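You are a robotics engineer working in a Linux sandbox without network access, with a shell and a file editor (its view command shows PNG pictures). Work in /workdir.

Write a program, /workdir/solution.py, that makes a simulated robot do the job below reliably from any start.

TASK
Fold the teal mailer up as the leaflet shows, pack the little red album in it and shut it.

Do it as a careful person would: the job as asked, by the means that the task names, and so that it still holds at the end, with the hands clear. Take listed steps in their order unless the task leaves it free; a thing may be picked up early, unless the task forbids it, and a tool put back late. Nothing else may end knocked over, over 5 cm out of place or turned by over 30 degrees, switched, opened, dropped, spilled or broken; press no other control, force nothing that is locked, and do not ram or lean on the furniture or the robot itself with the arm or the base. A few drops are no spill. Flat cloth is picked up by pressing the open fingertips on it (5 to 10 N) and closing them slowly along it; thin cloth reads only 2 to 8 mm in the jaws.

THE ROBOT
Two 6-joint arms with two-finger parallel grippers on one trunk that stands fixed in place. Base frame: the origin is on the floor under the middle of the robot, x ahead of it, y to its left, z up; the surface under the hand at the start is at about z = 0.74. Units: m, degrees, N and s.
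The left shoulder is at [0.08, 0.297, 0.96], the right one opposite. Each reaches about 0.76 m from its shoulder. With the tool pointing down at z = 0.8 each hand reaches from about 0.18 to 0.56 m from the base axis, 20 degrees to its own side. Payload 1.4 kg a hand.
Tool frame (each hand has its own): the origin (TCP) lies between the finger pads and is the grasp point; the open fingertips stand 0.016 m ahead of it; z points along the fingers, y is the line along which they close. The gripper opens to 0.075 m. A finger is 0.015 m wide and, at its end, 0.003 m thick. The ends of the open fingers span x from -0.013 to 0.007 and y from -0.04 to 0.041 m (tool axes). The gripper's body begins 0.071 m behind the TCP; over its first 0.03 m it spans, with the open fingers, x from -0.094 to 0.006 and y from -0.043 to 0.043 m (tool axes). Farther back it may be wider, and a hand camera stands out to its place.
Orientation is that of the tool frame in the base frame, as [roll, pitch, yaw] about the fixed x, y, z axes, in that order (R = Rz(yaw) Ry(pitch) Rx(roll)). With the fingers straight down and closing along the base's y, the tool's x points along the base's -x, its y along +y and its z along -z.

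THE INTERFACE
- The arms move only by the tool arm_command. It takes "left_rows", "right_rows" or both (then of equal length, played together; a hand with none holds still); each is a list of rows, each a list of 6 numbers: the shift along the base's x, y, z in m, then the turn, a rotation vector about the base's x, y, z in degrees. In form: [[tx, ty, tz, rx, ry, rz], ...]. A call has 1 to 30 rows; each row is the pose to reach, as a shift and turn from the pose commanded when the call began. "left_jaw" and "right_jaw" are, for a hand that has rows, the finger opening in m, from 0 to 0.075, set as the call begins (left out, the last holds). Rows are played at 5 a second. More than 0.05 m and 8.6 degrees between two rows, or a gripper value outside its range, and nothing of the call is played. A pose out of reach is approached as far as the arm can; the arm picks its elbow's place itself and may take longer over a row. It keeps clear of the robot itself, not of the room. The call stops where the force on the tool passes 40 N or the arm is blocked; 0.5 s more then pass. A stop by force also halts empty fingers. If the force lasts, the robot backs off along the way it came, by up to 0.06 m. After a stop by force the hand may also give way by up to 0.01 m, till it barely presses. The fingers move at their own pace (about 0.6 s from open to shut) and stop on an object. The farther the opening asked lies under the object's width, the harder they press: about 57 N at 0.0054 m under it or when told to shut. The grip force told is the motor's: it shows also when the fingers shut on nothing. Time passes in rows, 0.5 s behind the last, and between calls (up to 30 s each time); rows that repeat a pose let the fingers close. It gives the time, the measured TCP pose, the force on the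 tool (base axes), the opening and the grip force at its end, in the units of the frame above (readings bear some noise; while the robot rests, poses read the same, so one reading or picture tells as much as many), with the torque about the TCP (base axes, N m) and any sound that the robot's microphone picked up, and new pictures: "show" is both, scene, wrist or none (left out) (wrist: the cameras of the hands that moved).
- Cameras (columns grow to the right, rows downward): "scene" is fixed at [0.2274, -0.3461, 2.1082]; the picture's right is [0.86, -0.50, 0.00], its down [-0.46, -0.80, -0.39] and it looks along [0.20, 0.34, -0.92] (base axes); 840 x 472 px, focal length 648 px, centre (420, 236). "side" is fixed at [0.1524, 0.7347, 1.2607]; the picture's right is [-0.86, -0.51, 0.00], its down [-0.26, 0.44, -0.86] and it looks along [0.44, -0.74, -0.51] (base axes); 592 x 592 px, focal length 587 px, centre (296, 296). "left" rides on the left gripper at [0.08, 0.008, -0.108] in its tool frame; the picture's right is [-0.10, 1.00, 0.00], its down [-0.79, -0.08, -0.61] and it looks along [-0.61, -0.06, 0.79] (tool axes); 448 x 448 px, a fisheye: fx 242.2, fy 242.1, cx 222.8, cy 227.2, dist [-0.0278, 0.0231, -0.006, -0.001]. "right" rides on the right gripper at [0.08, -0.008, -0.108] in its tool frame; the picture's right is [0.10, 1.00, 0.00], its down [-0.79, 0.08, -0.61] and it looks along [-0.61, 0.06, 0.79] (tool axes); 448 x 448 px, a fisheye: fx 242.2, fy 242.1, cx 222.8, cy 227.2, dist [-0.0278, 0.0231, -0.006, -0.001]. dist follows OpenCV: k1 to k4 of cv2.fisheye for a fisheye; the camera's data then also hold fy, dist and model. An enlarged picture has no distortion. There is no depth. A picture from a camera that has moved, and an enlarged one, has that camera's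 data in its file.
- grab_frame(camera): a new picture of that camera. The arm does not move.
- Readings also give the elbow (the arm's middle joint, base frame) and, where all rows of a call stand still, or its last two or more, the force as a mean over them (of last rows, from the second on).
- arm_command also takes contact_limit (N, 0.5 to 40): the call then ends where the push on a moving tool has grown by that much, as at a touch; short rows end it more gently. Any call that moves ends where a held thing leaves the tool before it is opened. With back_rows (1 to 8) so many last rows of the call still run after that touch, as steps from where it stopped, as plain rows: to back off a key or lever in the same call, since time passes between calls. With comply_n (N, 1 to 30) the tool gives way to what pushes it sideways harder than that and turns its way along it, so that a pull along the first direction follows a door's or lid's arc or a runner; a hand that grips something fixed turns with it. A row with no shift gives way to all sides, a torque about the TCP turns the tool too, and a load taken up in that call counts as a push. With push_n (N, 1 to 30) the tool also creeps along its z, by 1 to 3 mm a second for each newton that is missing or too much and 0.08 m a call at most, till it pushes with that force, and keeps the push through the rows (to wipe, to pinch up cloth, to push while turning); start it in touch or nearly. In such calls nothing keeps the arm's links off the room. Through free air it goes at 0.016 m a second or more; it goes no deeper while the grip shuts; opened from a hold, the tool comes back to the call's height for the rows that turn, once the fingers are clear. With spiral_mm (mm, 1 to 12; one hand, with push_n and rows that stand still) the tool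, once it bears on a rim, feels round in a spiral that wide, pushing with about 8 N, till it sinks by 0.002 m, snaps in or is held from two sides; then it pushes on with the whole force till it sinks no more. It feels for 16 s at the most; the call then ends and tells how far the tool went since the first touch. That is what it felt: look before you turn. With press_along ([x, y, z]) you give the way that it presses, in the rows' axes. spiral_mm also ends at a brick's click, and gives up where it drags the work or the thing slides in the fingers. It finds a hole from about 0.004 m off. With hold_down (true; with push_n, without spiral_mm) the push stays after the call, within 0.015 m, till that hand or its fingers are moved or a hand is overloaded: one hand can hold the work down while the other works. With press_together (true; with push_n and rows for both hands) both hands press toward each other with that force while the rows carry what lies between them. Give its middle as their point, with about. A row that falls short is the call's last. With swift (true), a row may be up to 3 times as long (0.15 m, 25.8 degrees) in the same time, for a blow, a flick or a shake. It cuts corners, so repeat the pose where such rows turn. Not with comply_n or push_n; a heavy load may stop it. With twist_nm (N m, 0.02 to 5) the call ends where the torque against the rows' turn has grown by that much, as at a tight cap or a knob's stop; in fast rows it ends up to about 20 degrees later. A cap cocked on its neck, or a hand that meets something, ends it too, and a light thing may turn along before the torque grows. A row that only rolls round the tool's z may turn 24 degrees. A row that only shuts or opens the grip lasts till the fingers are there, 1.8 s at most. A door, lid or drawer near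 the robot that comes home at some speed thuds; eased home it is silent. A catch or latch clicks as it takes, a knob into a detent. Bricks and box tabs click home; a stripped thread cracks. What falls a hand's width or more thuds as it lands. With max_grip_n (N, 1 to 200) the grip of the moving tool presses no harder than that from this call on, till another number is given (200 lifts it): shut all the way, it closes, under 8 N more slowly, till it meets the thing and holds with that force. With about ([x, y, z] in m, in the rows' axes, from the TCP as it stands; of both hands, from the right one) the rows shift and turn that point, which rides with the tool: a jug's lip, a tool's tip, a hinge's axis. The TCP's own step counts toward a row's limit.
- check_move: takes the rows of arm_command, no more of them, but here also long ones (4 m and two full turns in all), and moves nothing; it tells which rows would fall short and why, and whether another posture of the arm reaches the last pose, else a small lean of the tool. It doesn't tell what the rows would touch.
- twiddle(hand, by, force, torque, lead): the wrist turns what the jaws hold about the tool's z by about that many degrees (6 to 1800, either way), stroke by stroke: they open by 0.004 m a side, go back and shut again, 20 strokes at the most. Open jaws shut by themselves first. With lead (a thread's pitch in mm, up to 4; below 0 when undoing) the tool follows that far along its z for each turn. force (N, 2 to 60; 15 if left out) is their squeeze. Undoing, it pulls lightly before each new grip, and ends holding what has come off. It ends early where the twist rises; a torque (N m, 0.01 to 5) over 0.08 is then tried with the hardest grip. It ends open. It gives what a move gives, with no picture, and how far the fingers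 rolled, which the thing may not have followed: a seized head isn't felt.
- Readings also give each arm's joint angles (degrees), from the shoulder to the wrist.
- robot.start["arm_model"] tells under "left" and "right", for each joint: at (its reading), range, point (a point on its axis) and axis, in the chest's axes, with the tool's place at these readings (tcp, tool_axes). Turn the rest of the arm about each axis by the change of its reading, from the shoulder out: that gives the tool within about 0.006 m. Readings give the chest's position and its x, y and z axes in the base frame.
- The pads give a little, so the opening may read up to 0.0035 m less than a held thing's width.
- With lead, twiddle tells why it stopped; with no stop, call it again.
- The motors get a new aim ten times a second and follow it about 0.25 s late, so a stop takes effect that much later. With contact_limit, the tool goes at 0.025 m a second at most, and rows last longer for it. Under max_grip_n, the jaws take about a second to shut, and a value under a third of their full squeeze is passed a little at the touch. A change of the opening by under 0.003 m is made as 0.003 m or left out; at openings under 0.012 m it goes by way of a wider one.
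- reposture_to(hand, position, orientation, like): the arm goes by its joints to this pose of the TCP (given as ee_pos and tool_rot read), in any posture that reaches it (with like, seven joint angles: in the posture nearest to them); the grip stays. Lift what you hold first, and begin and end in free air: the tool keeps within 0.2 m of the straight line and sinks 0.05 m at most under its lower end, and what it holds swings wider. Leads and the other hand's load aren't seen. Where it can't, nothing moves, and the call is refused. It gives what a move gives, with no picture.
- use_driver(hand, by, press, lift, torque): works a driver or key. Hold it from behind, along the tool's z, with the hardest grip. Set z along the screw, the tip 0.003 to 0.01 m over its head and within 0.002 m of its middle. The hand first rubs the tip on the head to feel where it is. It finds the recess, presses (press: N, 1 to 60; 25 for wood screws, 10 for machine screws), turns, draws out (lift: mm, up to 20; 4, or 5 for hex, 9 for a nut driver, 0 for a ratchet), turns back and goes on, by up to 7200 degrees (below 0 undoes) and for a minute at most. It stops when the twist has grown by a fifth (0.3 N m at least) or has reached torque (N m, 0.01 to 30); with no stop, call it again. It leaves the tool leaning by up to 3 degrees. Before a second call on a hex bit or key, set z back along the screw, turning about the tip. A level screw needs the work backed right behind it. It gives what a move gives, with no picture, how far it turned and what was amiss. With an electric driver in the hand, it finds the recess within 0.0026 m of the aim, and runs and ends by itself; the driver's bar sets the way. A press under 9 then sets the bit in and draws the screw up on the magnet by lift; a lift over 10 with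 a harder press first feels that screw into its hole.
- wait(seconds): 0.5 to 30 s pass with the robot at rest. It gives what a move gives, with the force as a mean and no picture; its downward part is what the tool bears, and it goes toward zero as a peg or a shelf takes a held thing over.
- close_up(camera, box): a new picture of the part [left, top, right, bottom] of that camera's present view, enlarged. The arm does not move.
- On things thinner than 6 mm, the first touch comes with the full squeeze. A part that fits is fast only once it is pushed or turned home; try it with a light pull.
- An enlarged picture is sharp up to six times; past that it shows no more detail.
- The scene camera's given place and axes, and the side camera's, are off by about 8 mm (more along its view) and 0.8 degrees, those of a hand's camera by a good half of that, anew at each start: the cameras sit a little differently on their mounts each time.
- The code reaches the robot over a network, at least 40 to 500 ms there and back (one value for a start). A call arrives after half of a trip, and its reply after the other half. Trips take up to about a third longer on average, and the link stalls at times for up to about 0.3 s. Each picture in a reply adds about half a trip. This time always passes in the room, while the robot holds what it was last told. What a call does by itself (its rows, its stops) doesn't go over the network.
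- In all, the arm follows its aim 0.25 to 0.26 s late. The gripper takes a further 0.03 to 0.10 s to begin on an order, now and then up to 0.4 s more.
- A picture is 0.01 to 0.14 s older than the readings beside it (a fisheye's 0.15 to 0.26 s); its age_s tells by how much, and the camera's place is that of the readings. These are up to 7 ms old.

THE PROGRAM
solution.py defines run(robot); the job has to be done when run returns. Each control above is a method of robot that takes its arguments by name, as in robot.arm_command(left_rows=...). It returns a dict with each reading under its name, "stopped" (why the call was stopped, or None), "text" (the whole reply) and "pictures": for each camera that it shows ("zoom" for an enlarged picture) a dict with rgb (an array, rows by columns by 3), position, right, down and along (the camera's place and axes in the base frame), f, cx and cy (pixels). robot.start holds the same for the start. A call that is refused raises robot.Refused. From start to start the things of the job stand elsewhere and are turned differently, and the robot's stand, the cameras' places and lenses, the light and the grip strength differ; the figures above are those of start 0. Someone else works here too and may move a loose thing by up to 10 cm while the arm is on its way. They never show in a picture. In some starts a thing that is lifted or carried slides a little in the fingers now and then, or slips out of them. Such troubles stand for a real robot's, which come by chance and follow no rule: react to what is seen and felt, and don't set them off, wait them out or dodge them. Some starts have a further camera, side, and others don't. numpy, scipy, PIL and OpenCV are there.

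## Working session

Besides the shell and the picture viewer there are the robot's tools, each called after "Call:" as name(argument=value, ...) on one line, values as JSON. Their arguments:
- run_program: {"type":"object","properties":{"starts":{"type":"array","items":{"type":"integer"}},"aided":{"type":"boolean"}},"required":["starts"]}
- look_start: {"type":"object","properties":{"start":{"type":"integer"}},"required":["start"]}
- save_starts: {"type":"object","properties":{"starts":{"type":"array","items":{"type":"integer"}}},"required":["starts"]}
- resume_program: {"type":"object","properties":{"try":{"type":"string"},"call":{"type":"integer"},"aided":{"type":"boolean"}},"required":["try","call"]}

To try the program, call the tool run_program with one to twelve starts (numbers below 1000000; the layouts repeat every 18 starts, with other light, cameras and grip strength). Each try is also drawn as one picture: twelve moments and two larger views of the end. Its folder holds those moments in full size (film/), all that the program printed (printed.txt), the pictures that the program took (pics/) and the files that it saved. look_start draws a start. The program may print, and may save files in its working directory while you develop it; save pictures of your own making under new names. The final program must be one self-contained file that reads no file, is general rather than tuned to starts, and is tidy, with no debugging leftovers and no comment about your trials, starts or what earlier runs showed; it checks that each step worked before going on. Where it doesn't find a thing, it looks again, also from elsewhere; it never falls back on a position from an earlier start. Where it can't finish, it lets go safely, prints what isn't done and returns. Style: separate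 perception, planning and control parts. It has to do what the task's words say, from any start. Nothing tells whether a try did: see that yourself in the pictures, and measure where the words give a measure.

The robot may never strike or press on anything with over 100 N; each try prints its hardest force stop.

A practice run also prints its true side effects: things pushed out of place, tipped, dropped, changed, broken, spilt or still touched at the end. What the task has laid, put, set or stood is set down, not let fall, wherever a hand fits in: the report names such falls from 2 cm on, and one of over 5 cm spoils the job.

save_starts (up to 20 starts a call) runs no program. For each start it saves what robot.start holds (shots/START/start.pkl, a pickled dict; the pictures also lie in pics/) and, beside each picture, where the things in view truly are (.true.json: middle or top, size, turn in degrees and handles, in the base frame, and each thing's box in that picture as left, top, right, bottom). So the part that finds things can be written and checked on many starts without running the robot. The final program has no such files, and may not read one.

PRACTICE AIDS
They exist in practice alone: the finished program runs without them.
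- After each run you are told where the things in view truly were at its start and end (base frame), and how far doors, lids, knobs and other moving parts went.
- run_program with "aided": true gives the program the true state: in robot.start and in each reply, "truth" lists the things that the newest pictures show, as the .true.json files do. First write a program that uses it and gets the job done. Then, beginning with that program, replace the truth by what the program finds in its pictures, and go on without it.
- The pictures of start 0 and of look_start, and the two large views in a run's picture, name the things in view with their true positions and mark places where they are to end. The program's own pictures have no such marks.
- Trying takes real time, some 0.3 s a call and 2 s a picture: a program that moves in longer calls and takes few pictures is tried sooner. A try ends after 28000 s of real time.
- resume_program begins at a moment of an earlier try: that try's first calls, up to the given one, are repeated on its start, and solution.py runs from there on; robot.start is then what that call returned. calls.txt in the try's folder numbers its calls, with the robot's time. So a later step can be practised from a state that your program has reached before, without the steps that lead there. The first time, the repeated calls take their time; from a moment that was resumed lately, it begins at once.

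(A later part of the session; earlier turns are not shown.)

```bash
cd /workdir; cat src/g_job.py src/c_arm.py src/a_math.py dev/harness.py
```

```text
from f_control import *

WORK_PLACE = flat_mailer(380, 70, -80)
ALBUM_PARKING = vec(600, -185, TABLE + ALBUM_SIZE[2])


class Bench:
    """What is known of the things on the table, and the moves that all steps share."""

    def __init__(self, robot):
        self.hands = Hands(robot)
        self.eyes = Eyes(robot, self.hands)
        self.box, self.album = None, None
        self.grips, self.locked = {}, set()

    def things(self):
        points = [np.full((1, 3), 1e4)]
        if self.box is not None:
            points.append(self.box.cloud())
        if self.album is not None:
            corners = album_corners(self.album)
            points += [np.linspace(a, b, 8) for a in corners[:4] for b in corners[:4]]
        return np.vstack(points)

    def travel(self, hand, goal, jaw=None, settle=False):
        """Through free air, round the things and the other hand."""
        arm, other = self.hands[hand], self.hands[OTHER[hand]]
        obstacle = np.vstack([hand_points(other.pose, other.opening), wrist_points(other.hand, other.pose)])
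        for room in (25, 45, 70):
            with suppress(Halt):
                way, _ = plan_way(hand, arm.aim, goal, max(arm.jaw, jaw or 0), self.things(), obstacle, room)
                self.hands.go(hand, way, jaw, step=35, swing=8)
                if settle:
                    self.hands.settle(hand)
                return
        raise Setback(f"the {hand} hand found no way")

    def rest(self, *hands):
        for hand in hands:
            if norm(self.hands[hand].aim.p - rest_pose(hand).p) > 20:
                self.travel(hand, rest_pose(hand))

    def find_flat(self, hands=()):
        """Search the whole table for the flat mailer, with the hands' cameras too if the fixed ones don't show it."""
        views = [self.eyes.enlarged(camera, vec((150, -250, TABLE), (150, 450, TABLE), (750, 450, TABLE), (750, -250, TABLE)))
                 for camera in self.eyes.fixed] + [self.eyes.wrist(hand) for hand in hands]
        box, share = find_flat_mailer(views)
        if share < 0.55 and not hands:
            for hand in HANDS:
                self.travel(hand, reach_out(hand, vec(330, -150 * SIDE[hand], TABLE + 230), 5))
            return self.find_flat(HANDS)
        require(share > 0.5, "the flat mailer was not found")
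        self.box = fit_edges(views, box, dict(x=30, y=30, yaw=10), (8, 0.8), (20, 12, 8, 5, 3)).box

    def look(self, hands=HANDS, unless=(), **spread):
        """Update the mailer's state; spread names what is less certain than usual, unless lists other angles that it may have."""
        usual = dict(x=5, y=5, z=0.7, yaw=2, pitch=0.7, roll=0.7, **{name: 2.5 for name in HINGES if name not in self.locked})
        spread = {**usual, **{name.replace("_", " "): sigma for name, sigma in spread.items()}}
        guesses = [self.box.but(angles) for angles in ({}, *unless)]
        views = self.eyes.views(self.box, hands)
        fit = best_fit(views, [fit_mailer(views, guess, spread) for guess in guesses])
        if fit.agreeing < 150 or bare_share(views, fit.box) > 0.22:
            seen(views, fit, spread)
            views = self.eyes.views(self.box, hands, 160)
            guesses += [relocate(views, guess) for guess in guesses]
            fit = best_fit(views, [fit_mailer(views, guess, {**spread, "x": 10, "y": 10, "yaw": 6}) for guess in guesses])
        seen(views, fit, spread)
        require(fit.agreeing > 40, "the mailer was not seen")
        self.box = fit.box
        self.grips = {hand: grip.as_held(self.box, self.hands[hand].pose) for hand, grip in self.grips.items()}
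        return self.box

    def confirm(self):
        """Look again after the hands have travelled to the loose mailer."""
        before, box = self.box, self.look(x=10, y=10, yaw=6)
        require(norm(box.origin - before.origin) < 15 and abs(box["yaw"] - before["yaw"]) < 8, "the mailer was moved")
        return box

    def fingertip(self, hand, tip=TIP):
        """Where it is, in the mailer's frame."""
        pose = self.hands[hand].pose
        return self.box.own(pose.p + pose.R @ tip)

    def close_on(self, grips, thickness=(1.2, 4.0), **options):
        self.hands.grip(dict.fromkeys(grips, 0), **options)
        for hand, grip in grips.items():
            require(thickness[0] < self.hands[hand].opening < thickness[1], f"the {hand} hand missed the {grip.panel} panel")
            self.grips[hand] = grip

    def let_go(self, hand, opening):
        self.grips.pop(hand, None)
        self.hands.go(hand, self.hands[hand].aim._replace(force=ZERO), opening, hold=4, max_grip_n=200)

    def release(self, hand, opening, distance=60):
        self.let_go(hand, opening)
        self.hands.go(hand, drawn_back(self.hands[hand].aim, distance), step=15, hold=0)

    def withdraw(self, hand):
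        """From wherever the hand is to its resting place."""
        arm = self.hands[hand]
        arm.contact = TIP
        if norm(arm.aim.p - rest_pose(hand).p) > 20:
            with suppress(Halt):
                self.release(hand, min(75, arm.opening + 20) if arm.opening > 1.2 else 0, 50)
            self.rest(hand)
        self.grips.pop(hand, None)

    def carry(self, states, forces=lambda hand, state: ZERO, step=14, **options):
        """Take the mailer through the states with the hands that hold it."""
        self.hands.move({hand: [above_table(grip.pose(state, forces(hand, state)), 3) for state in states]
                         for hand, grip in self.grips.items()}, step=step, **options)
        self.box = states[-1]
        for hand in self.grips:
            require(self.hands[hand].opening > 1.2, f"the card slipped out of the {hand} hand")

    def toward(self, goal, count=None):
        count = count or int(max(abs(goal[name] - self.box[name]) for name in goal if name not in "xyz") / 12) + 1
        return [self.box.toward(goal, share) for share in np.arange(1, count + 1) / count]

    def hold_down(self, hand, point, R, force):
        self.travel(hand, at(self.box, point + 40 * EZ, R), jaw=0)
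        self.hands.go(hand, [at(self.box, point, R), at(self.box, point, R, force=-force * EZ)], step=12)

    def lift_off(self, hand, height=45):
        pose = self.hands[hand].aim._replace(force=ZERO)
        self.hands.go(hand, [pose, shifted(pose, height * EZ)], step=15, hold=0)

    def find_album(self, hands=()):
        place = vec((300, -350, TABLE), (300, 100, TABLE), (850, 100, TABLE), (850, -350, TABLE))
        if self.album is not None:
            place = self.album.centre + 110 * np.array([EX, EY, -EX, -EY])
        album = find_album([self.eyes.enlarged("scene", place)] + [self.eyes.wrist(hand) for hand in hands])
        for point in (vec(480, -200, TABLE + 200), vec(480, -50, TABLE + 200), vec(380, -150, TABLE + 200)):
            if album is None:
                self.travel("right", reach_out("right", point, 20))
                album = find_album([self.eyes.snap("scene"), self.eyes.wrist("right")])
        require(album is not None, "the album was not found")
        self.album = album
        return album


def calibrate(bench):
    """Learn the errors of arms and cameras by looking at the flat mailer from many sides."""
    hands, eyes = bench.hands, bench.eyes
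    bench.rest(*HANDS)
    bench.find_flat()
    box, random, sightings = bench.box, np.random.default_rng(1), {hand: [] for hand in HANDS}
    eyes.align("scene", box)
    for hand in HANDS:
        arm, poses = hands[hand], survey_poses(hand, box, random)
        waiting = [next(poses) for _ in range(13)]
        while waiting:
            nearest = min(range(len(waiting)), key=lambda i: norm(joints(hand, waiting[i]) - joints(hand, arm.aim)))
            bench.travel(hand, waiting.pop(nearest), jaw=75)
            view = eyes.snap(hand)
            nominal = view.position, view.axes
            view.position, view.axes = arm.errors.true_camera(*nominal, arm.reading, arm.travel)
            if found := sight_camera(view, box):
                sightings[hand].append(Sighting(arm.reading, arm.travel, nominal, *found))
        require(len(sightings[hand]) >= 8, f"the {hand} hand's camera did not see the mailer")
        bench.rest(hand)
    after = fit_edges([eyes.enlarged("scene", box.cloud())], box, dict(x=30, y=30, yaw=10))
    require(after.agreeing > 100 and norm(after.box.origin - box.origin) < 3, "the mailer was moved")
    errors, bench.box, misfit = solve_arm_errors(sightings, box)
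    require(misfit < 1.5, "the pictures of the mailer disagree")
    for hand in HANDS:
        hands[hand].errors = errors[hand]
        hands[hand].aim = hands[hand].pose
    for camera in list(eyes.fixed):
        if not eyes.align(camera, bench.box) and camera != "scene":
            del eyes.fixed[camera]


def slide_album(bench, goal):
    """Put the closed fingertips on the album and draw it along the table."""
    hands, hand = bench.hands, "right"
    for _ in range(4):
        top = bench.album.centre + EZ * ALBUM_SIZE[2] / 2
        if norm(top - goal) < 25:
            return
        inward = unit((SHOULDER[hand] - top) * [1, 1, 0]) * (12 if norm(top - SHOULDER[hand]) > 650 else 0)
        lean = least_lean(hand, [top + inward + 40 * EZ, top + inward, goal])
        bench.travel(hand, reach_out(hand, top + inward + 40 * EZ, lean), jaw=75, settle=True)
        if norm(bench.find_album([hand]).centre + EZ * ALBUM_SIZE[2] / 2 - top) > 20:
            continue
        start, end, press = top + inward, goal + inward, -6 * EZ
        hands.grip({hand: 0})
        hands.go(hand, [reach_out(hand, start, lean), reach_out(hand, start, lean, press)], step=10)
        way = [reach_out(hand, point, lean, press + 2.5 * unit(end - start)) for point in np.linspace(start, end, 6)[1:]]
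        hands.go(hand, way + [reach_out(hand, end, lean), reach_out(hand, end + 60 * EZ, lean)], step=12)
        hands.grip({hand: 75})
        bench.album = bench.album._replace(centre=goal - EZ * ALBUM_SIZE[2] / 2)
        bench.find_album([hand])
    raise Setback("the album could not be slid")


def lay_out(bench):
    """Make room, and draw the flat mailer to where both hands can work on it."""
    hands = bench.hands
    for _ in range(4):
        bench.rest(*HANDS)
        bench.find_flat()
        box = bench.look((), z=0.01, pitch=0.01, roll=0.01, left_top=8).level()
        spots, states = drag_plan(box, WORK_PLACE)
        swept = np.vstack([state.cloud() for state in states + [flat_mailer(350, 30, -55), flat_mailer(360, 50, -100)]])
        album = bench.find_album()
        if album.centre[0] < 560 or cKDTree(swept).query(album.centre)[0] < 70:
            slide_album(bench, ALBUM_PARKING)
        if norm(box.origin - WORK_PLACE.origin) < 20 and abs(box["yaw"] - WORK_PLACE["yaw"]) < 6:
            return

        def touch(hand, state, up=0, force=ZERO):
            return reach_out(hand, state.origin + state.axes @ spots[hand][0] + up * EZ, spots[hand][1], force)

        for hand in HANDS:
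            bench.travel(hand, touch(hand, box, 35), jaw=0)
        if norm(bench.look(x=20, y=20, yaw=6).origin - box.origin) > 8:
            continue
        hands.move({hand: [touch(hand, box), touch(hand, box, force=-8 * EZ)] for hand in HANDS}, step=12)
        hands.move({hand: [touch(hand, b, force=5.5 * unit((touch(hand, b).p - touch(hand, a).p) * [1, 1, 0]) - 8 * EZ)
                           for a, b in zip(states, states[1:])] for hand in HANDS}, step=10)
        bench.box = WORK_PLACE
        hands.move({hand: [touch(hand, WORK_PLACE, force=-4 * EZ), touch(hand, WORK_PLACE, 60)] for hand in HANDS}, step=12)
    raise Setback("the mailer could not be drawn to the work place")
from a_math import *

HANDS = ("left", "right")
SIDE = {"left": -1, "right": 1}
OTHER = {"left": "right", "right": "left"}
SHOULDER = {"left": vec(60, 300, 960), "right": vec(60, -300, 960)}
LIMITS = np.array([[-140, 140], [-88, 118], [22, 175], [-88, 88], [-88, 88], [-118, 118.0]])
UPPER_ARM, FOREARM, WRIST, ELBOW_BEND = 264.0, 252.2, 74.1, 13.76
WRIST_TO_TCP = vec(44, 0, 166.2)
TIP = vec(-2, 0, 15.5)
BACKLASH = vec(0.17, 0.1, 0.1, 0.1, 0.1, 0.1)

Pose = namedtuple("Pose", "p R force", defaults=[ZERO])


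def joints(hand, pose):
    """Azimuth, shoulder, elbow, wrist pitch, wrist yaw and roll. Too far a pose gives an elbow beyond its limit."""
    wrist = pose.p - pose.R @ WRIST_TO_TCP - SHOULDER[hand]
    heading = azimuth(wrist)
    R = turn(-EZ * heading) @ pose.R
    pitch = np.degrees(np.arctan2(R[0, 2], R[2, 2])) % 360
    out, up = np.hypot(*wrist[:2]) - 20 - WRIST * sin(pitch), wrist[2] - WRIST * cos(pitch)
    c = (out ** 2 + up ** 2 - UPPER_ARM ** 2 - FOREARM ** 2) / (2 * UPPER_ARM * FOREARM)
    elbow = np.degrees(np.arccos(max(c, -1)) if c < 1 else 1 - c)
    bend = max(elbow, LIMITS[2, 0] - ELBOW_BEND)
    shoulder = azimuth((up, out)) - azimuth((UPPER_ARM + FOREARM * cos(bend), FOREARM * sin(bend)))
    x = vec(cos(pitch), 0, -sin(pitch))
    return vec(heading, shoulder, elbow + ELBOW_BEND, pitch - shoulder - bend - ELBOW_BEND,
               np.degrees(np.arcsin(np.clip(R[1, 2], -1, 1))), azimuth((R[:, 0] @ x, R[:, 0] @ cross(R[:, 2], x))))


def linkage(hand, q):
    """The tool's pose, and a point and the axis of each joint."""
    pitch = q[1] + q[2] + q[3]
    links = [vec(sin(a), 0, cos(a)) for a in (q[1], q[1] + q[2] - ELBOW_BEND, pitch)]
    points = np.cumsum([ZERO, 20 * EX, UPPER_ARM * links[0], FOREARM * links[1], WRIST * links[2], ZERO], 0)
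    z, x0 = links[2] * cos(q[4]) + EY * sin(q[4]), vec(cos(pitch), 0, -sin(pitch))
    x = x0 * cos(q[5]) + cross(z, x0) * sin(q[5])
    A = turn(EZ * q[0])
    R, points = A @ np.array([x, cross(z, x), z]).T, points @ A.T + SHOULDER[hand]
    return Pose(points[4] + R @ WRIST_TO_TCP, R), points, np.array([EZ, EY, EY, EY, -x0, z]) @ A.T


def margin(hand, pose):
    """Degrees from the nearest joint limit."""
    q = joints(hand, pose)
    return min((q - LIMITS[:, 0]).min(), (LIMITS[:, 1] - q).min())


class ArmErrors:
    """How an arm differs from its readings: joint zeros, shift and tilt of its foot, seat of its camera."""

    USUAL = vec(0, 1, 0, 0, 0, 0, 0, 0, 0, 0, -1, 0, 0, 0, 0, 0, 0)
    SPREAD = vec(0.6, 0.8, 0.5, 2, 2, 2, 8, 5, 5, 0.4, 0.4, 5, 5, 5, 0.5, 0.5, 0.5)

    def __init__(self, hand, values=np.zeros(17)):
        self.hand, self.zeros, self.shift, self.seat = hand, values[:6], values[6:9], values[11:]
        self.tilt = turn([*values[9:11], 0])

    def true_pose(self, reading, travel):
        """travel holds the sign of each joint's last motion."""
        p, R, _ = linkage(self.hand, joints(self.hand, reading) + self.zeros - BACKLASH * travel)[0]
        return Pose(self.tilt @ (p - SHOULDER[self.hand]) + SHOULDER[self.hand] + self.shift, self.tilt @ R)

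    def read_joints(self, pose):
        p = self.tilt.T @ (pose.p - self.shift - SHOULDER[self.hand]) + SHOULDER[self.hand]
        return joints(self.hand, Pose(p, self.tilt.T @ pose.R)) - self.zeros

    def true_camera(self, position, axes, reading, travel):
        true = self.true_pose(reading, travel)
        R = true.R @ reading.R.T
        return true.p + R @ (position - reading.p + axes @ self.seat[:3]), R @ axes @ turn(self.seat[3:])


def block(near, far, step):
    """Points on the frustum between two rectangles, each given as x0, x1, y0, y1, z."""
    points, layers = [], np.linspace(near, far, int(abs(near[4] - far[4]) / step) + 2)
    for x0, x1, y0, y1, z in layers:
        for x in np.linspace(x0, x1, int((x1 - x0) / step) + 2):
            points += [(x, y, z) for y in np.linspace(y0, y1, int((y1 - y0) / step) + 2)
                       if x in (x0, x1) or y in (y0, y1) or z in (near[4], far[4])]
    return np.array(points)


def tube(a, b, radius, step=16):
    around = np.linspace(0, 360, max(3, int(6.3 * radius / step)), endpoint=False)
    ring = np.c_[cos(around), sin(around), 0 * around] @ frame(b - a, vec(3, 5, 8)).T * radius
    return np.vstack([(np.linspace(a, b, int(norm(b - a) / step) + 2)[:, None] + ring).reshape(-1, 3), a, b])


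FINGER = np.vstack([block((-8, 5, 0, 2.5, 16), (-35, 6, 0, 11, -20), 8), block((-35, 6, 0, 11, -20), (-60, 6, 0, 26, -48), 14),
                    block((-60, 6, 0, 26, -48), (-94, 6, 0, 26, -58), 16), block((-94, 6, 0, 26, -58), (-94, 6, 0, 26, -75), 18)])
PALM = np.vstack([block((-94, 6, -43, 43, -71), (-94, 6, -43, 43, -95), 16), tube(vec(-44, 0, -90), vec(-44, 0, -195), 30),
                  block((70, 98, -20, 20, -100), (70, 98, -20, 20, -130), 15), tube(vec(-15, 0, -140), vec(80, 0, -120), 7),
                  block((-95, -70, -12, 12, -95), (-95, -70, -12, 12, -125), 15)])


def hand_points(pose, opening):
    finger = FINGER + EY * opening / 2
    return np.vstack([finger, finger * [1, -1, 1], PALM]) @ pose.R.T + pose.p


def wrist_points(hand, pose):
    _, points, axes = linkage(hand, joints(hand, pose))
    return np.vstack([tube(points[4] + 20 * axes[4], points[4] + 85 * axes[4], 32),
                      tube(points[3] + 40 * axes[4], points[4] + 40 * axes[4], 35),
                      tube(points[3] - 35 * axes[3], points[3] + 35 * axes[3], 35), tube(points[2], points[3], 35, 25)])


def trunk_gap(points):
    """Least distance to the plate that carries the arms."""
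    outside = np.maximum(np.maximum(vec(-100, -390, 850) - points, points - vec(135, 390, 895)), 0)
    return np.linalg.norm(outside, axis=1).min()
import re
from collections import namedtuple
from contextlib import suppress

import cv2
import numpy as np
from scipy.optimize import least_squares
from scipy.spatial import cKDTree
from scipy.spatial.transform import Rotation

EX, EY, EZ = np.eye(3)
ZERO = np.zeros(3)
TABLE = 740.0


class Setback(Exception):
    """A step did not work out."""


class Halt(Setback):
    """A move ended early, but without a knock."""


def require(condition, complaint):
    if not condition:
        raise Setback(complaint)


def cos(deg):
    return np.cos(np.radians(deg))


def sin(deg):
    return np.sin(np.radians(deg))


def vec(*values):
    return np.array(values, float)


def norm(v):
    return float(np.sqrt(np.dot(v, v)))


def unit(v):
    return np.asarray(v, float) / norm(v)


def cross(a, b):
    return vec(a[1] * b[2] - a[2] * b[1], a[2] * b[0] - a[0] * b[2], a[0] * b[1] - a[1] * b[0])


def azimuth(v):
    return np.degrees(np.arctan2(v[1], v[0]))


def bearing(deg):
    return vec(cos(deg), sin(deg), 0)


def wrap(deg, period=360):
    return (deg + period / 2) % period - period / 2


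def turn(v):
    """Rotation matrix of a rotation vector in degrees."""
    return cv2.Rodrigues(np.radians(np.asarray(v, float)))[0]


def turn_of(R):
    return Rotation.from_matrix(R).as_rotvec(degrees=True)


def frame(z, x_hint):
    z = unit(z)
    x = unit(x_hint - z * (z @ x_hint))
    return np.array([x, cross(z, x), z]).T
"""dev wrapper: notes, truth comparison, overlays, state save/resume"""
import sys,pickle,time,os,traceback,copy; sys.path.insert(0,'/workdir/src')
import g_job,f_control,e_plan,d_see,h_fold,i_shut,j_run
from j_run import *
np.set_printoptions(precision=1,suppress=True,linewidth=200)
LOG=open('notes.txt','a')
def note(*a): print(*a,file=LOG,flush=True)
ab=lambda k:''.join(w[0] for w in k.split())
TRUE={'front wall':'front','back wall':'back','lid':'lid','tuck flap':'tuck'}
for s in ('left','right'): TRUE.update({f'{s} front ear':f'{s} front ear',f'{s} back ear':f'{s} back ear',f'{s} lid wing':f'{s} wing',f'{s} outer wall':f'{s} outer',f'{s} wall top':f'{s} top',f'{s} inner wall':f'{s} inner'})
class Proxy:
    def __init__(s,robot,side=True):
        s.robot=robot; s.n=0; s.truth={}; s.Refused=robot.Refused; s.start=dict(robot.start); s.last=robot.start; s.take(robot.start)
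        if not side: s.start['pictures']={k:v for k,v in s.start['pictures'].items() if k!='side'}
    def take(s,r):
        if 'left_ee_pos' in r: s.last=r
        for t in r.get('truth') or []: s.truth[t['name'].replace('teal mailer ','')]=dict(t,n=s.n)
    def __getattr__(s,name):
        def call(**k):
            s.n+=1; r=getattr(s.robot,name)(**k); s.take(r)
            extra=[l[:150] for l in r['text'].split('\n') if l and not any(l.startswith(x) for x in ('time','left_','right_','chest','left joints allow','right joints allow','stops so far'))] if name=='arm_command' else []
            if extra: note('   !',s.n,extra)
            return r
        return call
G={}
def draw(view,m,size=400):
    im=np.ascontiguousarray(view.data['rgb'][...,::-1]).copy(); st=m.stacked(); P=rim_points(st); px=view.project(P); vis=unhidden(st,rim_points(st,out=1.0),view.position)
    for p,v in zip(px,vis):
        if v and np.abs(p).max()<5000: cv2.circle(im,(int(p[0]*8),int(p[1]*8)),7,(255,0,255),-1,cv2.LINE_AA,3)
    H,W=im.shape[:2]
    if W>H: c=int(np.clip(np.median(px[:,0]),H//2,W-H//2)); im=im[:,c-H//2:c+H//2]
    return cv2.resize(im,(size,size),interpolation=cv2.INTER_AREA)
def compare(box,since):
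    R=G['robot']; T=R.truth; out=[]; m=T.get('teal mailer')
    if m and m['n']>=since:
        off=G.get('off',np.zeros(3)); p=turn(EZ*off[2])@(np.array([*m['centre'][:2],0])*1000-G.get('c0',ZERO))+G.get('c0',ZERO)+[*off[:2],0]
        out.append(f"dxy={(box.origin-p)[:2].round().astype(int)} dyaw={box['yaw']-m['yaw']-off[2]:.0f} tilt={m['tilt']}")
    for k,v in T.items():
        if k in TRUE and v['n']>=since and (abs(v['now'])>4 or abs(box[TRUE[k]])>4) and not (TRUE[k] in G['bench'].locked and abs(v['now']-90)<3):
            e=box[TRUE[k]]-v['now']; out.append(f"{ab(TRUE[k])}={v['now']:.0f}"+(f"({e:+.0f})" if abs(e)>=2.5 else ''))
    return ' '.join(out)
def seen(views,fit,spread):
    R=G['robot']; m=fit.box; box=G['bench'].box
    note(f"  [{R.n}] look {m.origin[:2].round().astype(int)} {m['yaw']:.0f} z{m['z']-TABLE:.0f} p{m['pitch']:.0f} r{m['roll']:.0f} n{fit.agreeing} b{100*bare_share(views,m):.0f} |",compare(m,R.n-len(views)+1) if R.truth else ' '.join(f"{ab(k)}={m[k]:.0f}" for k in HINGES if abs(m[k])>4 and k not in G['bench'].locked))
    cv2.imwrite(f'look_{R.n:04d}.jpg',np.hstack([draw(v,m) for v in views]))
    pickle.dump(([({k:(cv2.imencode('.png',x)[1] if k=='rgb' else x) for k,x in v.data.items()},v.position,v.axes) for v in views],dict(box),spread,dict(m),{k:v for k,v in R.truth.items() if v['n']>R.n-len(views)},G.get('off'),G.get('c0')),open(f'look_{R.n:04d}.pkl','wb'))
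def say(tag,hand,tip=TIP):
    b=G['bench']; a=b.hands[hand]; p=a.pose; r=G['robot'].last
    note(f"  [{G['robot'].n}] {tag} {hand[0]} {b.box.own(p.p+p.R@tip).round().astype(int)} e={((p.p-a.aim.p)@b.box.axes).round().astype(int)} F={(np.array(r[hand+'_contact_force'])@b.box.axes).round().astype(int)} w={a.opening:.1f}")
def way_logged(hand,*a,**k):
    t=time.time(); way,cost=e_plan.plan_way(hand,*a,**k)
    if cost>3: note(f'    [{G["robot"].n}] travel {hand} cost {cost:.1f}')
    return way,cost
def album_logged(views,*a,**k):
    A=d_see.find_album(views,*a,**k); t=G['robot'].truth.get('little red album')
    note(f'  [{G["robot"].n}] album',A and (A.centre.round(),round(A.yaw)),(A.centre[:2]-np.array(t['centre'][:2])*1000-G.get('off',ZERO)[:2],round(wrap(A.yaw-t['yaw'],180))) if A and t else '')
    pickle.dump(([({k:(cv2.imencode('.png',x)[1] if k=='rgb' else x) for k,x in v.data.items()},v.position,v.axes) for v in views],a,t,G.get('off')),open(f'album_{G["robot"].n:04d}.pkl','wb')); return A
def solve_logged(S,box):
    out=d_see.solve_arm_errors(S,box); pickle.dump((S,dict(box)),open('sightings.pkl','wb')); t=G['robot'].truth.get('teal mailer')
    if t: G['c0']=np.array([*t['centre'][:2],0])*1000; G['off']=np.r_[out[1].origin[:2]-G['c0'][:2],out[1]['yaw']-t['yaw']]
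    note('  calib',[len(v) for v in S.values()],f'misfit {out[2]:.2f}','off',G.get('off')); return out
g_job.seen=seen; g_job.plan_way=way_logged; g_job.find_album=i_shut.find_album=album_logged; g_job.solve_arm_errors=solve_logged; g_job.say=say; g_job.note=note
def save(name):
    b=G['bench']; R=G['robot']
    if G.get('saved')==R.n: return
    G['saved']=R.n
    st=dict(n=R.n,arms=b.hands.arms,offsets=b.eyes.offsets,fixed={k:v.data for k,v in b.eyes.fixed.items()},bench={k:v for k,v in vars(b).items() if k not in('hands','eyes')},G={k:G[k] for k in('off','c0') if k in G})
    pickle.dump(st,open(f'state_{R.n}.pkl','wb')); note(f'=== {name} done at call {R.n}')
def peek(tag):
    b=G['bench']; R=G['robot']; n=R.n; b.eyes.enlarged('scene',b.box.cloud()); T=R.truth; m=T.get('teal mailer')
    note(f'  [{R.n}] peek {tag}:',f"tilt={m['tilt']}" if m and m['tilt']>1 else '',*[f"{ab(TRUE[k])}={v['now']:.0f}" for k,v in T.items() if k in TRUE and v['n']>n and abs(v['now'])>4 and not (TRUE[k] in b.locked and abs(v['now']-90)<3)])
def grips(): note('   grips',*[f'{h[0]}:{g.x:.0f},{g.y:.0f},{g.heading:.0f}' for h,g in G['bench'].grips.items()])
for M in (g_job,h_fold,i_shut,j_run): M.mark=save; M.say=say; M.note=note; M.peek=peek; M.grips=grips
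def begin(robot,resume=None,side=True):
    R=G['robot']=Proxy(robot,side)
    if resume:
        st=pickle.load(open(f'/workdir/runs/{resume[0]}/state_{resume[1]}.pkl','rb')); R.n=st['n']; G.update(st['G'])
        b=Bench.__new__(Bench); b.hands=Hands.__new__(Hands); b.hands.robot=R; b.hands.heard=''; b.hands.arms=st['arms']
        b.eyes=Eyes.__new__(Eyes); b.eyes.robot=R; b.eyes.hands=b.hands; b.eyes.offsets=st['offsets']; b.eyes.fixed={k:View(v) for k,v in st['fixed'].items() if side or k=='scene'}; vars(b).update(st['bench'])
    else: b=Bench(R)
    G['bench']=b; return b
def steps(robot,names,resume=None,side=True):
    b=begin(robot,resume,side)
    for f in names:
        try: f(b)
        except Setback as e: note('SETBACK',f.__name__,e,'at call',G['robot'].n); return
        except Exception: note(traceback.format_exc()[-900:]); return
        save(f.__name__)
def stages(robot,first=0,last=99,resume=None,side=True,extra=()):
    b=begin(robot,resume,side)
    for _,*S in list(extra)+STAGES[first:last]:
        try: carry_out(b,S)
        except Setback as e: note('GAVE UP',e,'at call',G['robot'].n); break
        except Exception: note(traceback.format_exc()[-900:]); return
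    if last>=len(STAGES):
        for h in HANDS:
            with suppress(Setback): b.withdraw(h)
```

```bash
cd /workdir; cat src/h_fold.py; cat dev/n.py dev/f.py dev/t.sh; python dev/f.py 101; ls runs 2>/dev/null | tail; ls
```

```text
from g_job import *

FRONT_GRIP = Pinch("front", 46, -88, 123, -1)
WALL_GRIP = Pinch("left outer", -135, -8, 45, -1, 4.85)
BACK_CREASE = vec(0, 59, CARD / 2)


def pressing(newtons):
    return lambda hand, state: -newtons * EZ


def placed(box, x, y, yaw, **angles):
    return box.level().but(x=x, y=y, yaw=yaw, **angles)


def raised(box, angle, **angles):
    """The base raised about its back crease."""
    return box.tipped(BACK_CREASE, pitch=-angle).but(**angles)


def flap_height(box):
    return box.spot("left inner", -204.5, 0)[2]


def pry_up_flap(bench, push):
    """Lift the end of the left flap by the friction of a finger pad, while the other hand holds the base down."""
    hands, opening = bench.hands, 40
    bench.travel("left", at(bench.box, (-216, 0, 30), tool(12, 0, -90), pad(opening)), jaw=opening, settle=True)
    bench.confirm()
    bench.hold_down("right", vec(-30, 0, CARD), tool(40, 190, 280), 13)
    box = bench.look().level()

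    def finger(x, z, inward=0, down=0):
        return at(box, (x, 0, z), tool(12, 0, -90), pad(opening), (inward, 0, -down))

    hands["left"].contact = pad(opening)
    hands.go("left", finger(-216, 15))
    hands.settle("left")
    hands.go("left", [finger(-214, 0), finger(-214, 0, 0, 9)], step=10)
    z = bench.fingertip("left", pad(opening))[2]
    hands.go("left", finger(-204, z, push, 9), step=4)
    hands.go("left", [finger(-204, z, push, 1), finger(-204, z + 4, push)], rows=11)
    x = bench.fingertip("left", pad(opening))[0]
    hands.go("left", [finger(x + 58 * (1 - cos(a)), z + 60 * sin(a), push * cos(a), push * sin(a)) for a in (15, 30, 45, 55, 65)],
             step=4, hold=6)
    hands.go("left", [finger(x + 33, z + 58), finger(x + 20, z + 66), finger(-235, 60)], step=10)
    hands["left"].contact = TIP
    bench.box = box.but({"left top": 15})


def pinch_flap(bench):
    """Get a finger under the left flap and take it by its faces."""
    hands = bench.hands
    for push in (6, 6, 7, 7, 8, 8):
        if flap_height(bench.box) < 14:
            pry_up_flap(bench, push)
            hands.go("left", at(bench.box, (-230, 0, 40), tool(52, 0, -90), pad(40)), swing=8)
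            bench.look(left_top=12)
            note('   flap', flap_height(bench.box))
    require(flap_height(bench.box) >= 14, "the side flap did not come up")
    box, R = bench.box.level(), tool(52, 0, -90)
    hands.go("left", [at(box, (x, 0, z), R, pad(40)) for x, z in ((-222, 25), (-214, 5), (-200, 5), (-178, 6))], step=10)
    hands.go("left", at(box, (-173, 0, 18), R, pad(3)), 0, rows=3, hold=4)
    require(hands["left"].opening > 1.2, "the side flap was missed")


def take_front_wall(bench):
    """Lift the blank by its left flap, so that the right hand can take the front wall in the air."""
    hands = bench.hands
    pinch_flap(bench)
    box = bench.box.level()
    bench.lift_off("right", 30)
    R = turn(40 * EX) @ tool(35, 180, 0)
    grasp = drawn_back(at(box, (35, -78, 72), R), 7)
    hands.go("right", [at(box, (120, -60, 110), tool(40, 150, 0)), drawn_back(grasp, 50)], 70)
    hands.go("left", at(box, (-172, 0, 96), turn(-20 * EX) @ tool(55, 0, -90)), step=12)
    bench.box = box.but(z=TABLE + 45, pitch=-12, roll=8, lid=3, back=5)
    bench.look(x=10, y=10, z=15, yaw=5, pitch=8, roll=8, left_top=10, left_outer=10, back=8, lid=8, right_outer=8)
    hands.go("right", grasp, step=12)
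    bench.close_on({"right": FRONT_GRIP})
    bench.release("left", 40)
    bench.box = box.but(front=55)
    bench.carry([bench.box], pressing(2))
    bench.look(x=12, y=12, yaw=6, left_top=8, front=6)
    grips()


def hold_front_wall(bench):
    """Take the front wall again if the right hand has lost it."""
    if "right" in bench.grips:
        return

    def grasp(back):
        box = bench.box.level()
        steep = FRONT_GRIP.pose(box.but(front=max(70, box["front"])))
        return above_table(drawn_back(FRONT_GRIP.pose(box), back)._replace(R=steep.R), 50)

    bench.travel("right", grasp(55), jaw=50, settle=True)
    bench.confirm()
    bench.hands.go("right", grasp(0), step=10)
    bench.close_on({"right": FRONT_GRIP})
    bench.carry([bench.box.level().but(front=max(60, bench.box["front"]))], pressing(2))
    bench.look(x=10, y=10, yaw=6, front=6)


def crease_back_wall(bench):
    """Raise the base against the back wall that is held down, so that the lid stands off the table afterwards."""
    box = placed(bench.box, 372, 40, -85)
    bench.carry([box, raised(box, 25, front=28, back=25)])
    bench.look(x=8, y=8, z=5, yaw=4, pitch=6, back=6)
    flat = bench.box.tipped(BACK_CREASE, pitch=0, roll=0).level().but(back=0)
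    R = flat.axes @ tool(30, -35, 175)
    bench.hold_down("left", bench.box.own(flat.origin + flat.axes @ vec(-75, 88, CARD)), bench.box.axes.T @ R, 13)
    bench.carry([raised(flat, angle, front=front, back=angle) for angle, front in ((50, 28), (70, 25), (78, 22))], hold=20)
    bench.carry([raised(flat, angle, front=front, back=angle) for angle, front in ((60, 25), (42, 28))], hold=0)
    bench.lift_off("left", 80)
    bench.carry([raised(flat, angle, front=front, back=35) for angle, front in ((20, 35), (0, 50))])
    bench.rest("left")
    bench.look(x=8, y=8, yaw=4, back=12, lid=4)
    require(bench.box["back"] > 20, "the back wall's crease did not give")


def fold_front_wall(bench):
    bench.carry([bench.box.level().but(front=75), placed(bench.box, 360, 50, -100, front=90)], pressing(2))
    box = bench.look(x=8, y=8, yaw=4, front=5).level()
    bench.hold_down("left", vec(-65, 10, CARD), tool(35, 0, -90), 12)
    bench.carry([box.but(front=angle) for angle in (110, 128, 142)], pressing(2))
    bench.hands.wait(15)
    bench.carry([box.but(front=angle) for angle in (130, 105, 78)], hold=0)
    bench.lift_off("left", 80)
    bench.carry(bench.toward(placed(bench.box, 350, 30, -55, front=76)))
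    bench.look(x=10, y=10, yaw=5, pitch=3, back=8, front=5)
    grips()


def fold_back_wall(bench):
    """Take the lid by its left wing and bend the back wall far over, raising the base to meet it."""
    hands, grip = bench.hands, Pinch("left wing", -103, 181, -35, -1)
    bench.travel("left", drawn_back(grip.pose(bench.box), 60), jaw=70)
    bench.look(back=4, lid=4)
    hands.go("left", grip.pose(bench.box), step=12)
    hands.settle("left")
    bench.close_on({"left": grip})
    bench.look(back=4, lid=4)
    grips()
    box = placed(bench.box, 350, 30, -80, front=76, back=90, lid=0).but({"left wing": 0})

    def forces(hand, state):
        share = state["pitch"] / -43
        if hand == "right":
            return share * vec(0, 3.5, 3.3)
        return turn(state["back"] * EX) @ vec(0, -3, np.interp(state["back"], (40, 90, 158), (0, 1.2, 5.5)))

    over = [raised(box, 43 * t, front=76 - 38 * t, back=90 + 68 * t, lid=-4 * t) for t in (0.25, 0.5, 0.75, 1)]
    bench.carry(bench.toward(box) + over, forces)
    say('over','left'); say('over','right'); peek('back over')
    hands.wait(20)
    bench.carry([raised(box, 43 * t, front=80 - 42 * t, back=94 + 62 * t) for t in (0.75, 0.5, 0.25, 0)])
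    bench.release("left", 70)
    bench.box = bench.box.but(back=85)
    bench.carry([placed(bench.box, 370, 30, -85, front=82)], pressing(5))
    bench.look(x=8, y=8, yaw=4, back=10, lid=6, front=5)
    require(bench.box["back"] > 65, "the back wall did not stay up")


def fold_ear(bench, hand, wall, end):
    """Push an ear round, well past square, with the closed fingertips."""
    hands, ear, k, s = bench.hands, f"{hand} {wall} ear", SIDE[hand], 1 if wall == "back" else -1
    box = bench.box
    if box[ear] > 65:
        return

    def finger(angle, radius=38, up=0, push=0):
        round_by = 0.3 * np.clip(angle, 0, 140)
        R = hand_tool(hand, 50, 180 - round_by, 270 - round_by) if wall == "back" else hand_tool(hand, 50, 180, 0)
        point = box.but({ear: angle}).spot(ear, k * (90 + radius), s * 84)
        return at(box, point + up * EZ, R, force=push * vec(-k * sin(angle), -s * cos(angle), 0))

    bench.travel(hand, finger(-25, 80, 30), jaw=0, settle=True)
    box = bench.look()
    hands.go(hand, [finger(-25, 72, 5), finger(-30, 47)], hold=0)
    hands.go(hand, [finger(angle, push=1.5 * angle / end) for angle in np.linspace(0, end, 8)], step=12)
    hands.wait(10)
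    hands.go(hand, [finger(100), finger(65), finger(50, 60, 10), finger(40, 90, 40)], step=15)
    bench.box = box.but({ear: 75})
    bench.look(**{ear: 20, "back": 10})
    require(bench.box[ear] > 55, f"the {ear} did not stay in")


def fold_left_ears(bench):
    fold_ear(bench, "left", "front", 128)
    fold_ear(bench, "left", "back", 148)


def right_back_wall(bench, hand):
    """Push the sagging lid upright from behind its wing."""
    for attempt in range(3):
        if bench.box["back"] > 78:
            return
        box, k, R = bench.box, SIDE[hand], hand_tool(hand, 55, 180, 270)
        _, y, z = box.spot(f"{hand} wing", k * 108, 170)
        bench.travel(hand, at(box, (k * 165, y + 30, z - 10), R), jaw=0)
        bench.hands.go(hand, at(box, (k * 106, y + 30, z - 10), R), hold=0)
        bench.hands.go(hand, at(box, (k * 106, 54 - 6 * attempt, 108), R, force=-EY), step=10, hold=10)
        peek('nudged')
        bench.hands.go(hand, [at(box, (k * x, 110, 105), R) for x in (106, 170)], step=12)
        bench.box = box.but(back=78)
        bench.look(back=12)


def over_side(hand, box, out, z, lean, opening=0, force=(0, 0), y=-12):
    """Jaws across a side wall; out and z place the end of the inner finger."""
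    k, R = SIDE[hand], turn(20 * EX) @ hand_tool(hand, lean, 180, -90)
    return at(box, (k * out, y, z), R, pad(-np.sign(k * R[0, 1]) * opening), (k * force[0], 0, force[1]))


def side_creases(hand):
    return [f"{hand} {name}" for name in ("outer", "top", "inner", "front ear", "back ear")]


def raise_side_wall(bench, hand):
    """Tip the mailer so that the side flap leaves the table, get the fingers under it, and stand it up."""
    hands, k = bench.hands, SIDE[hand]
    outer, top, inner, *ears = side_creases(hand)
    box = bench.box.level()

    def raising(*angles):
        return [over_side(hand, box, 93 + 85 * cos(a), 1.5 + 85 * sin(a), 50) for a in angles]

    bench.travel(hand, over_side(hand, box, 232, 45, 50), jaw=0)
    bench.carry([box.tipped(vec(-k * 93, 0, 0), roll=-k * 9)])
    hands.go(hand, [over_side(hand, box, 230, 10, 50), over_side(hand, box, 172, 14, 50)] + raising(20), step=12, hold=0)
    bench.carry([box.but(front=88)], pressing(4), hold=0)
    hands.go(hand, raising(35), step=12)
    bench.box = bench.box.but({outer: 23, top: box[top] + 12, inner: 6})
    box = bench.look(**{outer: 10, top: 10}).level()
    require(box[outer] > 12, "the finger did not get under the side flap")
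    hands.go(hand, raising(55, 75, 88), step=12)
    bench.box = box.but({outer: 76, **dict.fromkeys(ears, 88)})
    bench.look(**{outer: 8, top: 8})


def roll_inner_wall(bench, hand):
    """Roll the inner wall down over the ears, squeeze it against them and draw it down until its tabs click."""
    hands, box = bench.hands, bench.box.level()

    def finger(*place, **more):
        return over_side(hand, box, *place, **more)

    hands.go(hand, finger(92, 82, 45, 30), 30, rows=2)
    hands.go(hand, finger(90, 84, 45, 52), 52, rows=2)
    hands.go(hand, [finger(64, 79, 42, 52, (-1, -1)), finger(52, 56, 25, 52, (-1, -2))], step=8)
    peek('over')
    hands.go(hand, finger(55, 38, 15, 45, (0, -2)), 45, step=8)
    peek('mid')
    hands.go(hand, [finger(55, 20, 0, 42, (0, -1)), finger(55, 15, -3, 42)], 42, step=8, hold=3)
    say('down', hand); peek('down')
    hands.heard = ""
    hands.go(hand, finger(88, 17, -3), 0, rows=3, hold=6)
    say('squeeze', hand); peek('squeeze')
    for grip, push in ((15, 14), (22, 20), (30, 27)):
        if "click" not in hands.heard:
            hands.go(hand, finger(90, 16, -13, force=(0, -push)), 0, swing=4, hold=4, max_grip_n=grip)
            say('lever', hand); peek('lever')
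    hands.go(hand, finger(90, 17, -6), hold=0)
    hands.go(hand, finger(90, 18, -3), 35, hold=3, max_grip_n=200)
    hands.go(hand, finger(90, 72, 0), hold=0)
    require("click" in hands.heard, f"the {hand} wall's tabs did not click home")
    bench.box = box.but(dict.fromkeys(side_creases(hand), 90), front=89, back=88)
    bench.locked.update(side_creases(hand))


def seat_side_wall(bench, hand):
    """Press the inner edge of the wall's top down with the fingertips."""
    hands = bench.hands
    hands.grip({hand: 0})
    box = bench.look().level()
    for out in (83, 86, 89):
        hands.go(hand, over_side(hand, box, out, 65, 0), hold=1)
        hands.settle(hand)
        hands.go(hand, [over_side(hand, box, out, 57, 0, force=(0, -push)) for push in (0, 12)], step=8)
        say('seat', hand); peek('seat')
        hands.go(hand, over_side(hand, box, out, 57, 0), hold=0)
    bench.lift_off(hand, 20)
    bench.look()


def fold_side_wall(bench, hand):
    if f"{hand} outer" not in bench.locked:
        right_back_wall(bench, hand)
        raise_side_wall(bench, hand)
        mark('raise')
        roll_inner_wall(bench, hand)
        seat_side_wall(bench, hand)


def fold_left_wall(bench):
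    fold_side_wall(bench, "left")


def hold_left_wall(bench):
    """Hand the mailer over to the left hand, unless that holds it already."""
    if "left" in bench.grips:
        return
    if "right" in bench.grips:
        bench.carry([placed(bench.box, 390, 30, -85)], pressing(2))
    bench.travel("left", shifted(WALL_GRIP.pose(bench.box), 50 * EZ), jaw=40, settle=True)
    bench.hands.go("left", WALL_GRIP.pose(bench.confirm()), step=12)
    bench.close_on({"left": WALL_GRIP}, (6, 12))
    if "right" in bench.grips:
        bench.release("right", 30, 65)
    bench.carry(bench.toward(placed(bench.box, 390, 30, -85)), pressing(2))
    bench.carry([bench.box], pressing(8))
    bench.look(x=8, y=8, yaw=4)


def fold_right_ears(bench):
    fold_ear(bench, "right", "front", 122)
    fold_ear(bench, "right", "back", 135)


def fold_right_wall(bench):
    fold_side_wall(bench, "right")
#!/usr/bin/env python3
"""n.py [run] [from-step] : compact notes; only looks that are off, and the last of each step"""
import sys,glob,re,os
a=sys.argv[1:]; run=a[0] if a and a[0]!='-' else sorted(os.listdir('/workdir/runs'))[-1][:3]; frm=a[1] if len(a)>1 else None; ALL=os.environ.get('ALL'); only=os.environ.get('S')
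for d in sorted(glob.glob(f'/workdir/runs/{run}_*')):
    if only and d.split('start')[-1] not in only.split(','): continue
    print('##',d.split('_')[-1]); L=open(d+'/notes.txt').read().replace('array','').replace('np.float64','').split('\n')[:-1]
    if frm:
        k=[i for i,l in enumerate(L) if l.startswith('=== '+frm)]
        L=L[k[0]+1:] if k else (L if not any('calib' in l for l in L) else L[-3:])
    for i,l in enumerate(L):
        nxt=L[i+1] if i+1<len(L) else '==='
        if '] look' in l:
            errs=[abs(int(x)) for x in re.findall(r'\(([+-]\d+)\)',re.sub(r' [lr][ti]=\S+','',l))]; m=re.search(r'dxy=\[\s*(-?\d+)\s+(-?\d+)\]',l)
            bad=max(errs,default=0)>=6 or (m and max(abs(int(m[1])),abs(int(m[2])))>=3)
            if not(ALL or bad or nxt.startswith(('===','SETB'))): continue
            l=re.sub(r'dxy=\[\s*-?[01]\s+-?[01]\] ?','',l); l=re.sub(r'dyaw=-?[01] ','',l); l=re.sub(r' [zpr]-?[01](?= )','',l); l=re.sub(r'tilt=[01] ?','',l); l=re.sub(r' [lr][fb]e=-?\d(?= |$)','',l); l=l.replace(' look','')
        if l.startswith('==='): l=l.replace(' done at call','')
        if os.environ.get('V') and re.search(os.environ['V'],l): continue
        print(re.sub(r'\[ +','[',re.sub(r' +',' ',l)).strip()[:int(os.environ.get('W',170))])
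#!/usr/bin/env python3
"""f.py [run] : one line per start with setbacks, shortfalls and end state"""
import sys,glob,re,os
a=sys.argv[1:]; run=a[0] if a and a[0]!='-' else sorted(os.listdir('/workdir/runs'))[-1][:3]
for d in sorted(glob.glob(f'/workdir/runs/{run}_*'),key=lambda d:int(d.split('start')[-1])):
    L=open(d+'/notes.txt').read().split('\n'); n=0; out=[]
    for l in L:
        if m:=re.search(r'\[(\d+)\]|at call (\d+)|! (\d+)',l): n=int(m[1] or m[2] or m[3])
        if l.startswith(('SETBACK','GAVE')) or 'Error' in l: out.append(f'   {n} '+l.replace('SETBACK ','').split(';')[0][:130])
        elif '   !' in l and 'heard: click' not in l and not ('held thing' in l and 'astride' in ''.join(L[L.index(l)-2:L.index(l)+3])): out.append(f'   {n} ! '+re.sub(r'out of reach, approached as far as the arm can|the arm |\(the readings.*','',l.split("[",1)[1][1:]).split(';')[0][:110])
    looks=[l for l in L if '] look' in l]; done=[l.split()[1] for l in L if l.startswith('===')]
    print('##',d.split('_')[-1],done[-1] if done else '',n,looks[-1].split('|')[1][:110] if looks else ''); print(*out,sep='\n',end='\n' if out else '')
#!/bin/bash
ALL=1 python /workdir/dev/n.py "$@" | sed -E 's/ (rw|lw)=8[0-9]//g; s/ f=(89|90|91)//; s/ b=(89|90|91)//; s/ w=0.0//' | awk '/\] (stop|peek) /{sub(/^\[[0-9]+\] /,""); sub(/peek [a-z]*:/,"=>"); sub(/stop l \[[^]]*\]/,"L"); printf " | %s",$0; next}{printf "\n%s",$0}END{print ""}'
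## start1 recover 633  dxy=[0 1] dyaw=-0 tilt=0 lw=88 b=90 lt=85(+5) l=75 li=94(-4) f=90 rw=88
   517 ! right hand : row 1 (row 1: would meet the other arm
   524 ! stopped in row 5 (right hand): was blocked
   530 bend_tuck the tuck flap's crease did not give
   553 ! stopped in row 3 (left hand): was blocked (hand on something outside)
   565 bend_tuck the tuck flap's crease did not give
   585 ! left hand : row 1 (row 1: would meet the other arm
   592 ! stopped in row 5 (right hand): was blocked (hand on something outside)
   598 bend_tuck the tuck flap's crease did not give
   621 ! stopped in row 3 (left hand): was blocked (hand on something outside)
   633 bend_tuck the tuck flap's crease did not give
   633 GAVE UP the tuck flap's crease did not give at call 633
## start4 recover 653  dxy=[-185   49] dyaw=-106 tilt=96
   551 overfold_tuck the tuck flap did not stay folded
   599 ! right hand : row 16 (row 16: would meet the other arm
   601 ! right hand : row 17 (row 17: would meet the other arm
   603 ! right hand : row 22 (row 22: would meet the other arm
   603 enter_tuck the right hand found no way
   632 overfold_tuck the mailer was moved
   645 ! heard: thud, thud']
   653 overfold_tuck the mailer was not seen
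   653 GAVE UP the mailer was not seen at call 653
## start7 bend_tuck 679  dxy=[ 1 -1] dyaw=0 tilt=0 f=91 lt=83(+7) li=96(-6) b=90 lw=85 l=38 rw=85(+4) t=45
   539 ! stopped in row 3 (left hand): was blocked (hand on something outside)
   551 bend_tuck the tuck flap's crease did not give
   572 ! right hand : row 2 (row 2: would meet the other arm
   585 bend_tuck the tuck flap's crease did not give
   608 ! stopped in row 2 (left hand): was blocked (hand on something outside)
   620 bend_tuck the tuck flap's crease did not give
   679 overfold_tuck the tuck flap did not stay folded
   679 GAVE UP the tuck flap did not stay folded at call 679
## start10 recover 641  dxy=[1 0] dyaw=-1 tilt=0 b=90 lt=86(+4) f=91 l=74 lw=88 rw=88 t=5
   521 ! left hand : row 2 (row 2: would meet the other arm
   534 bend_tuck the tuck flap's crease did not give
   557 ! right hand : row 2 (row 2: would meet the other arm
   570 bend_tuck the tuck flap's crease did not give
   592 ! left hand : row 2 (row 2: would meet the other arm
   605 bend_tuck the tuck flap's crease did not give
   628 ! right hand : row 2 (row 2: would meet the other arm
   641 bend_tuck the tuck flap's crease did not give
   641 GAVE UP the tuck flap's crease did not give at call 641
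## start11 raise 385  dxy=[-1  0] dyaw=-0 tilt=0 lo=90 lt=78(-66) lfe=90 li=101(-95) lbe=90 f=88 b=88
   282 fold_left_wall the left hand fell short
   316 ! left hand : row 3 (row 3: would meet the other arm
   316 fold_left_wall the left hand fell short
   350 ! left hand : row 3 (row 3: would meet the other arm
   350 fold_left_wall the left hand fell short
   384 ! left hand : row 3 (row 3: would meet the other arm
   384 fold_left_wall the left hand fell short
   385 GAVE UP the left hand fell short at call 385
## start13 recover 158  dxy=[0 0] dyaw=0 tilt=0
   88 ! left hand : row 6 (row 6: would meet the robot's body
   88 lay_out the left hand fell short
   111 ! left hand : row 6 (row 6: would meet the robot's body
   111 lay_out the left hand fell short
   134 ! left hand : row 6 (row 6: would meet the robot's body
   134 lay_out the left hand fell short
   157 ! left hand : row 6 (row 6: would meet the robot's body
   157 lay_out the left hand fell short
   158 GAVE UP the left hand fell short at call 158
097_start7
098_start3
099_start3
100_start3
101_start1
101_start10
101_start11
101_start13
101_start4
101_start7
dev
pics
runs
shots
solution.py
src
start0
```

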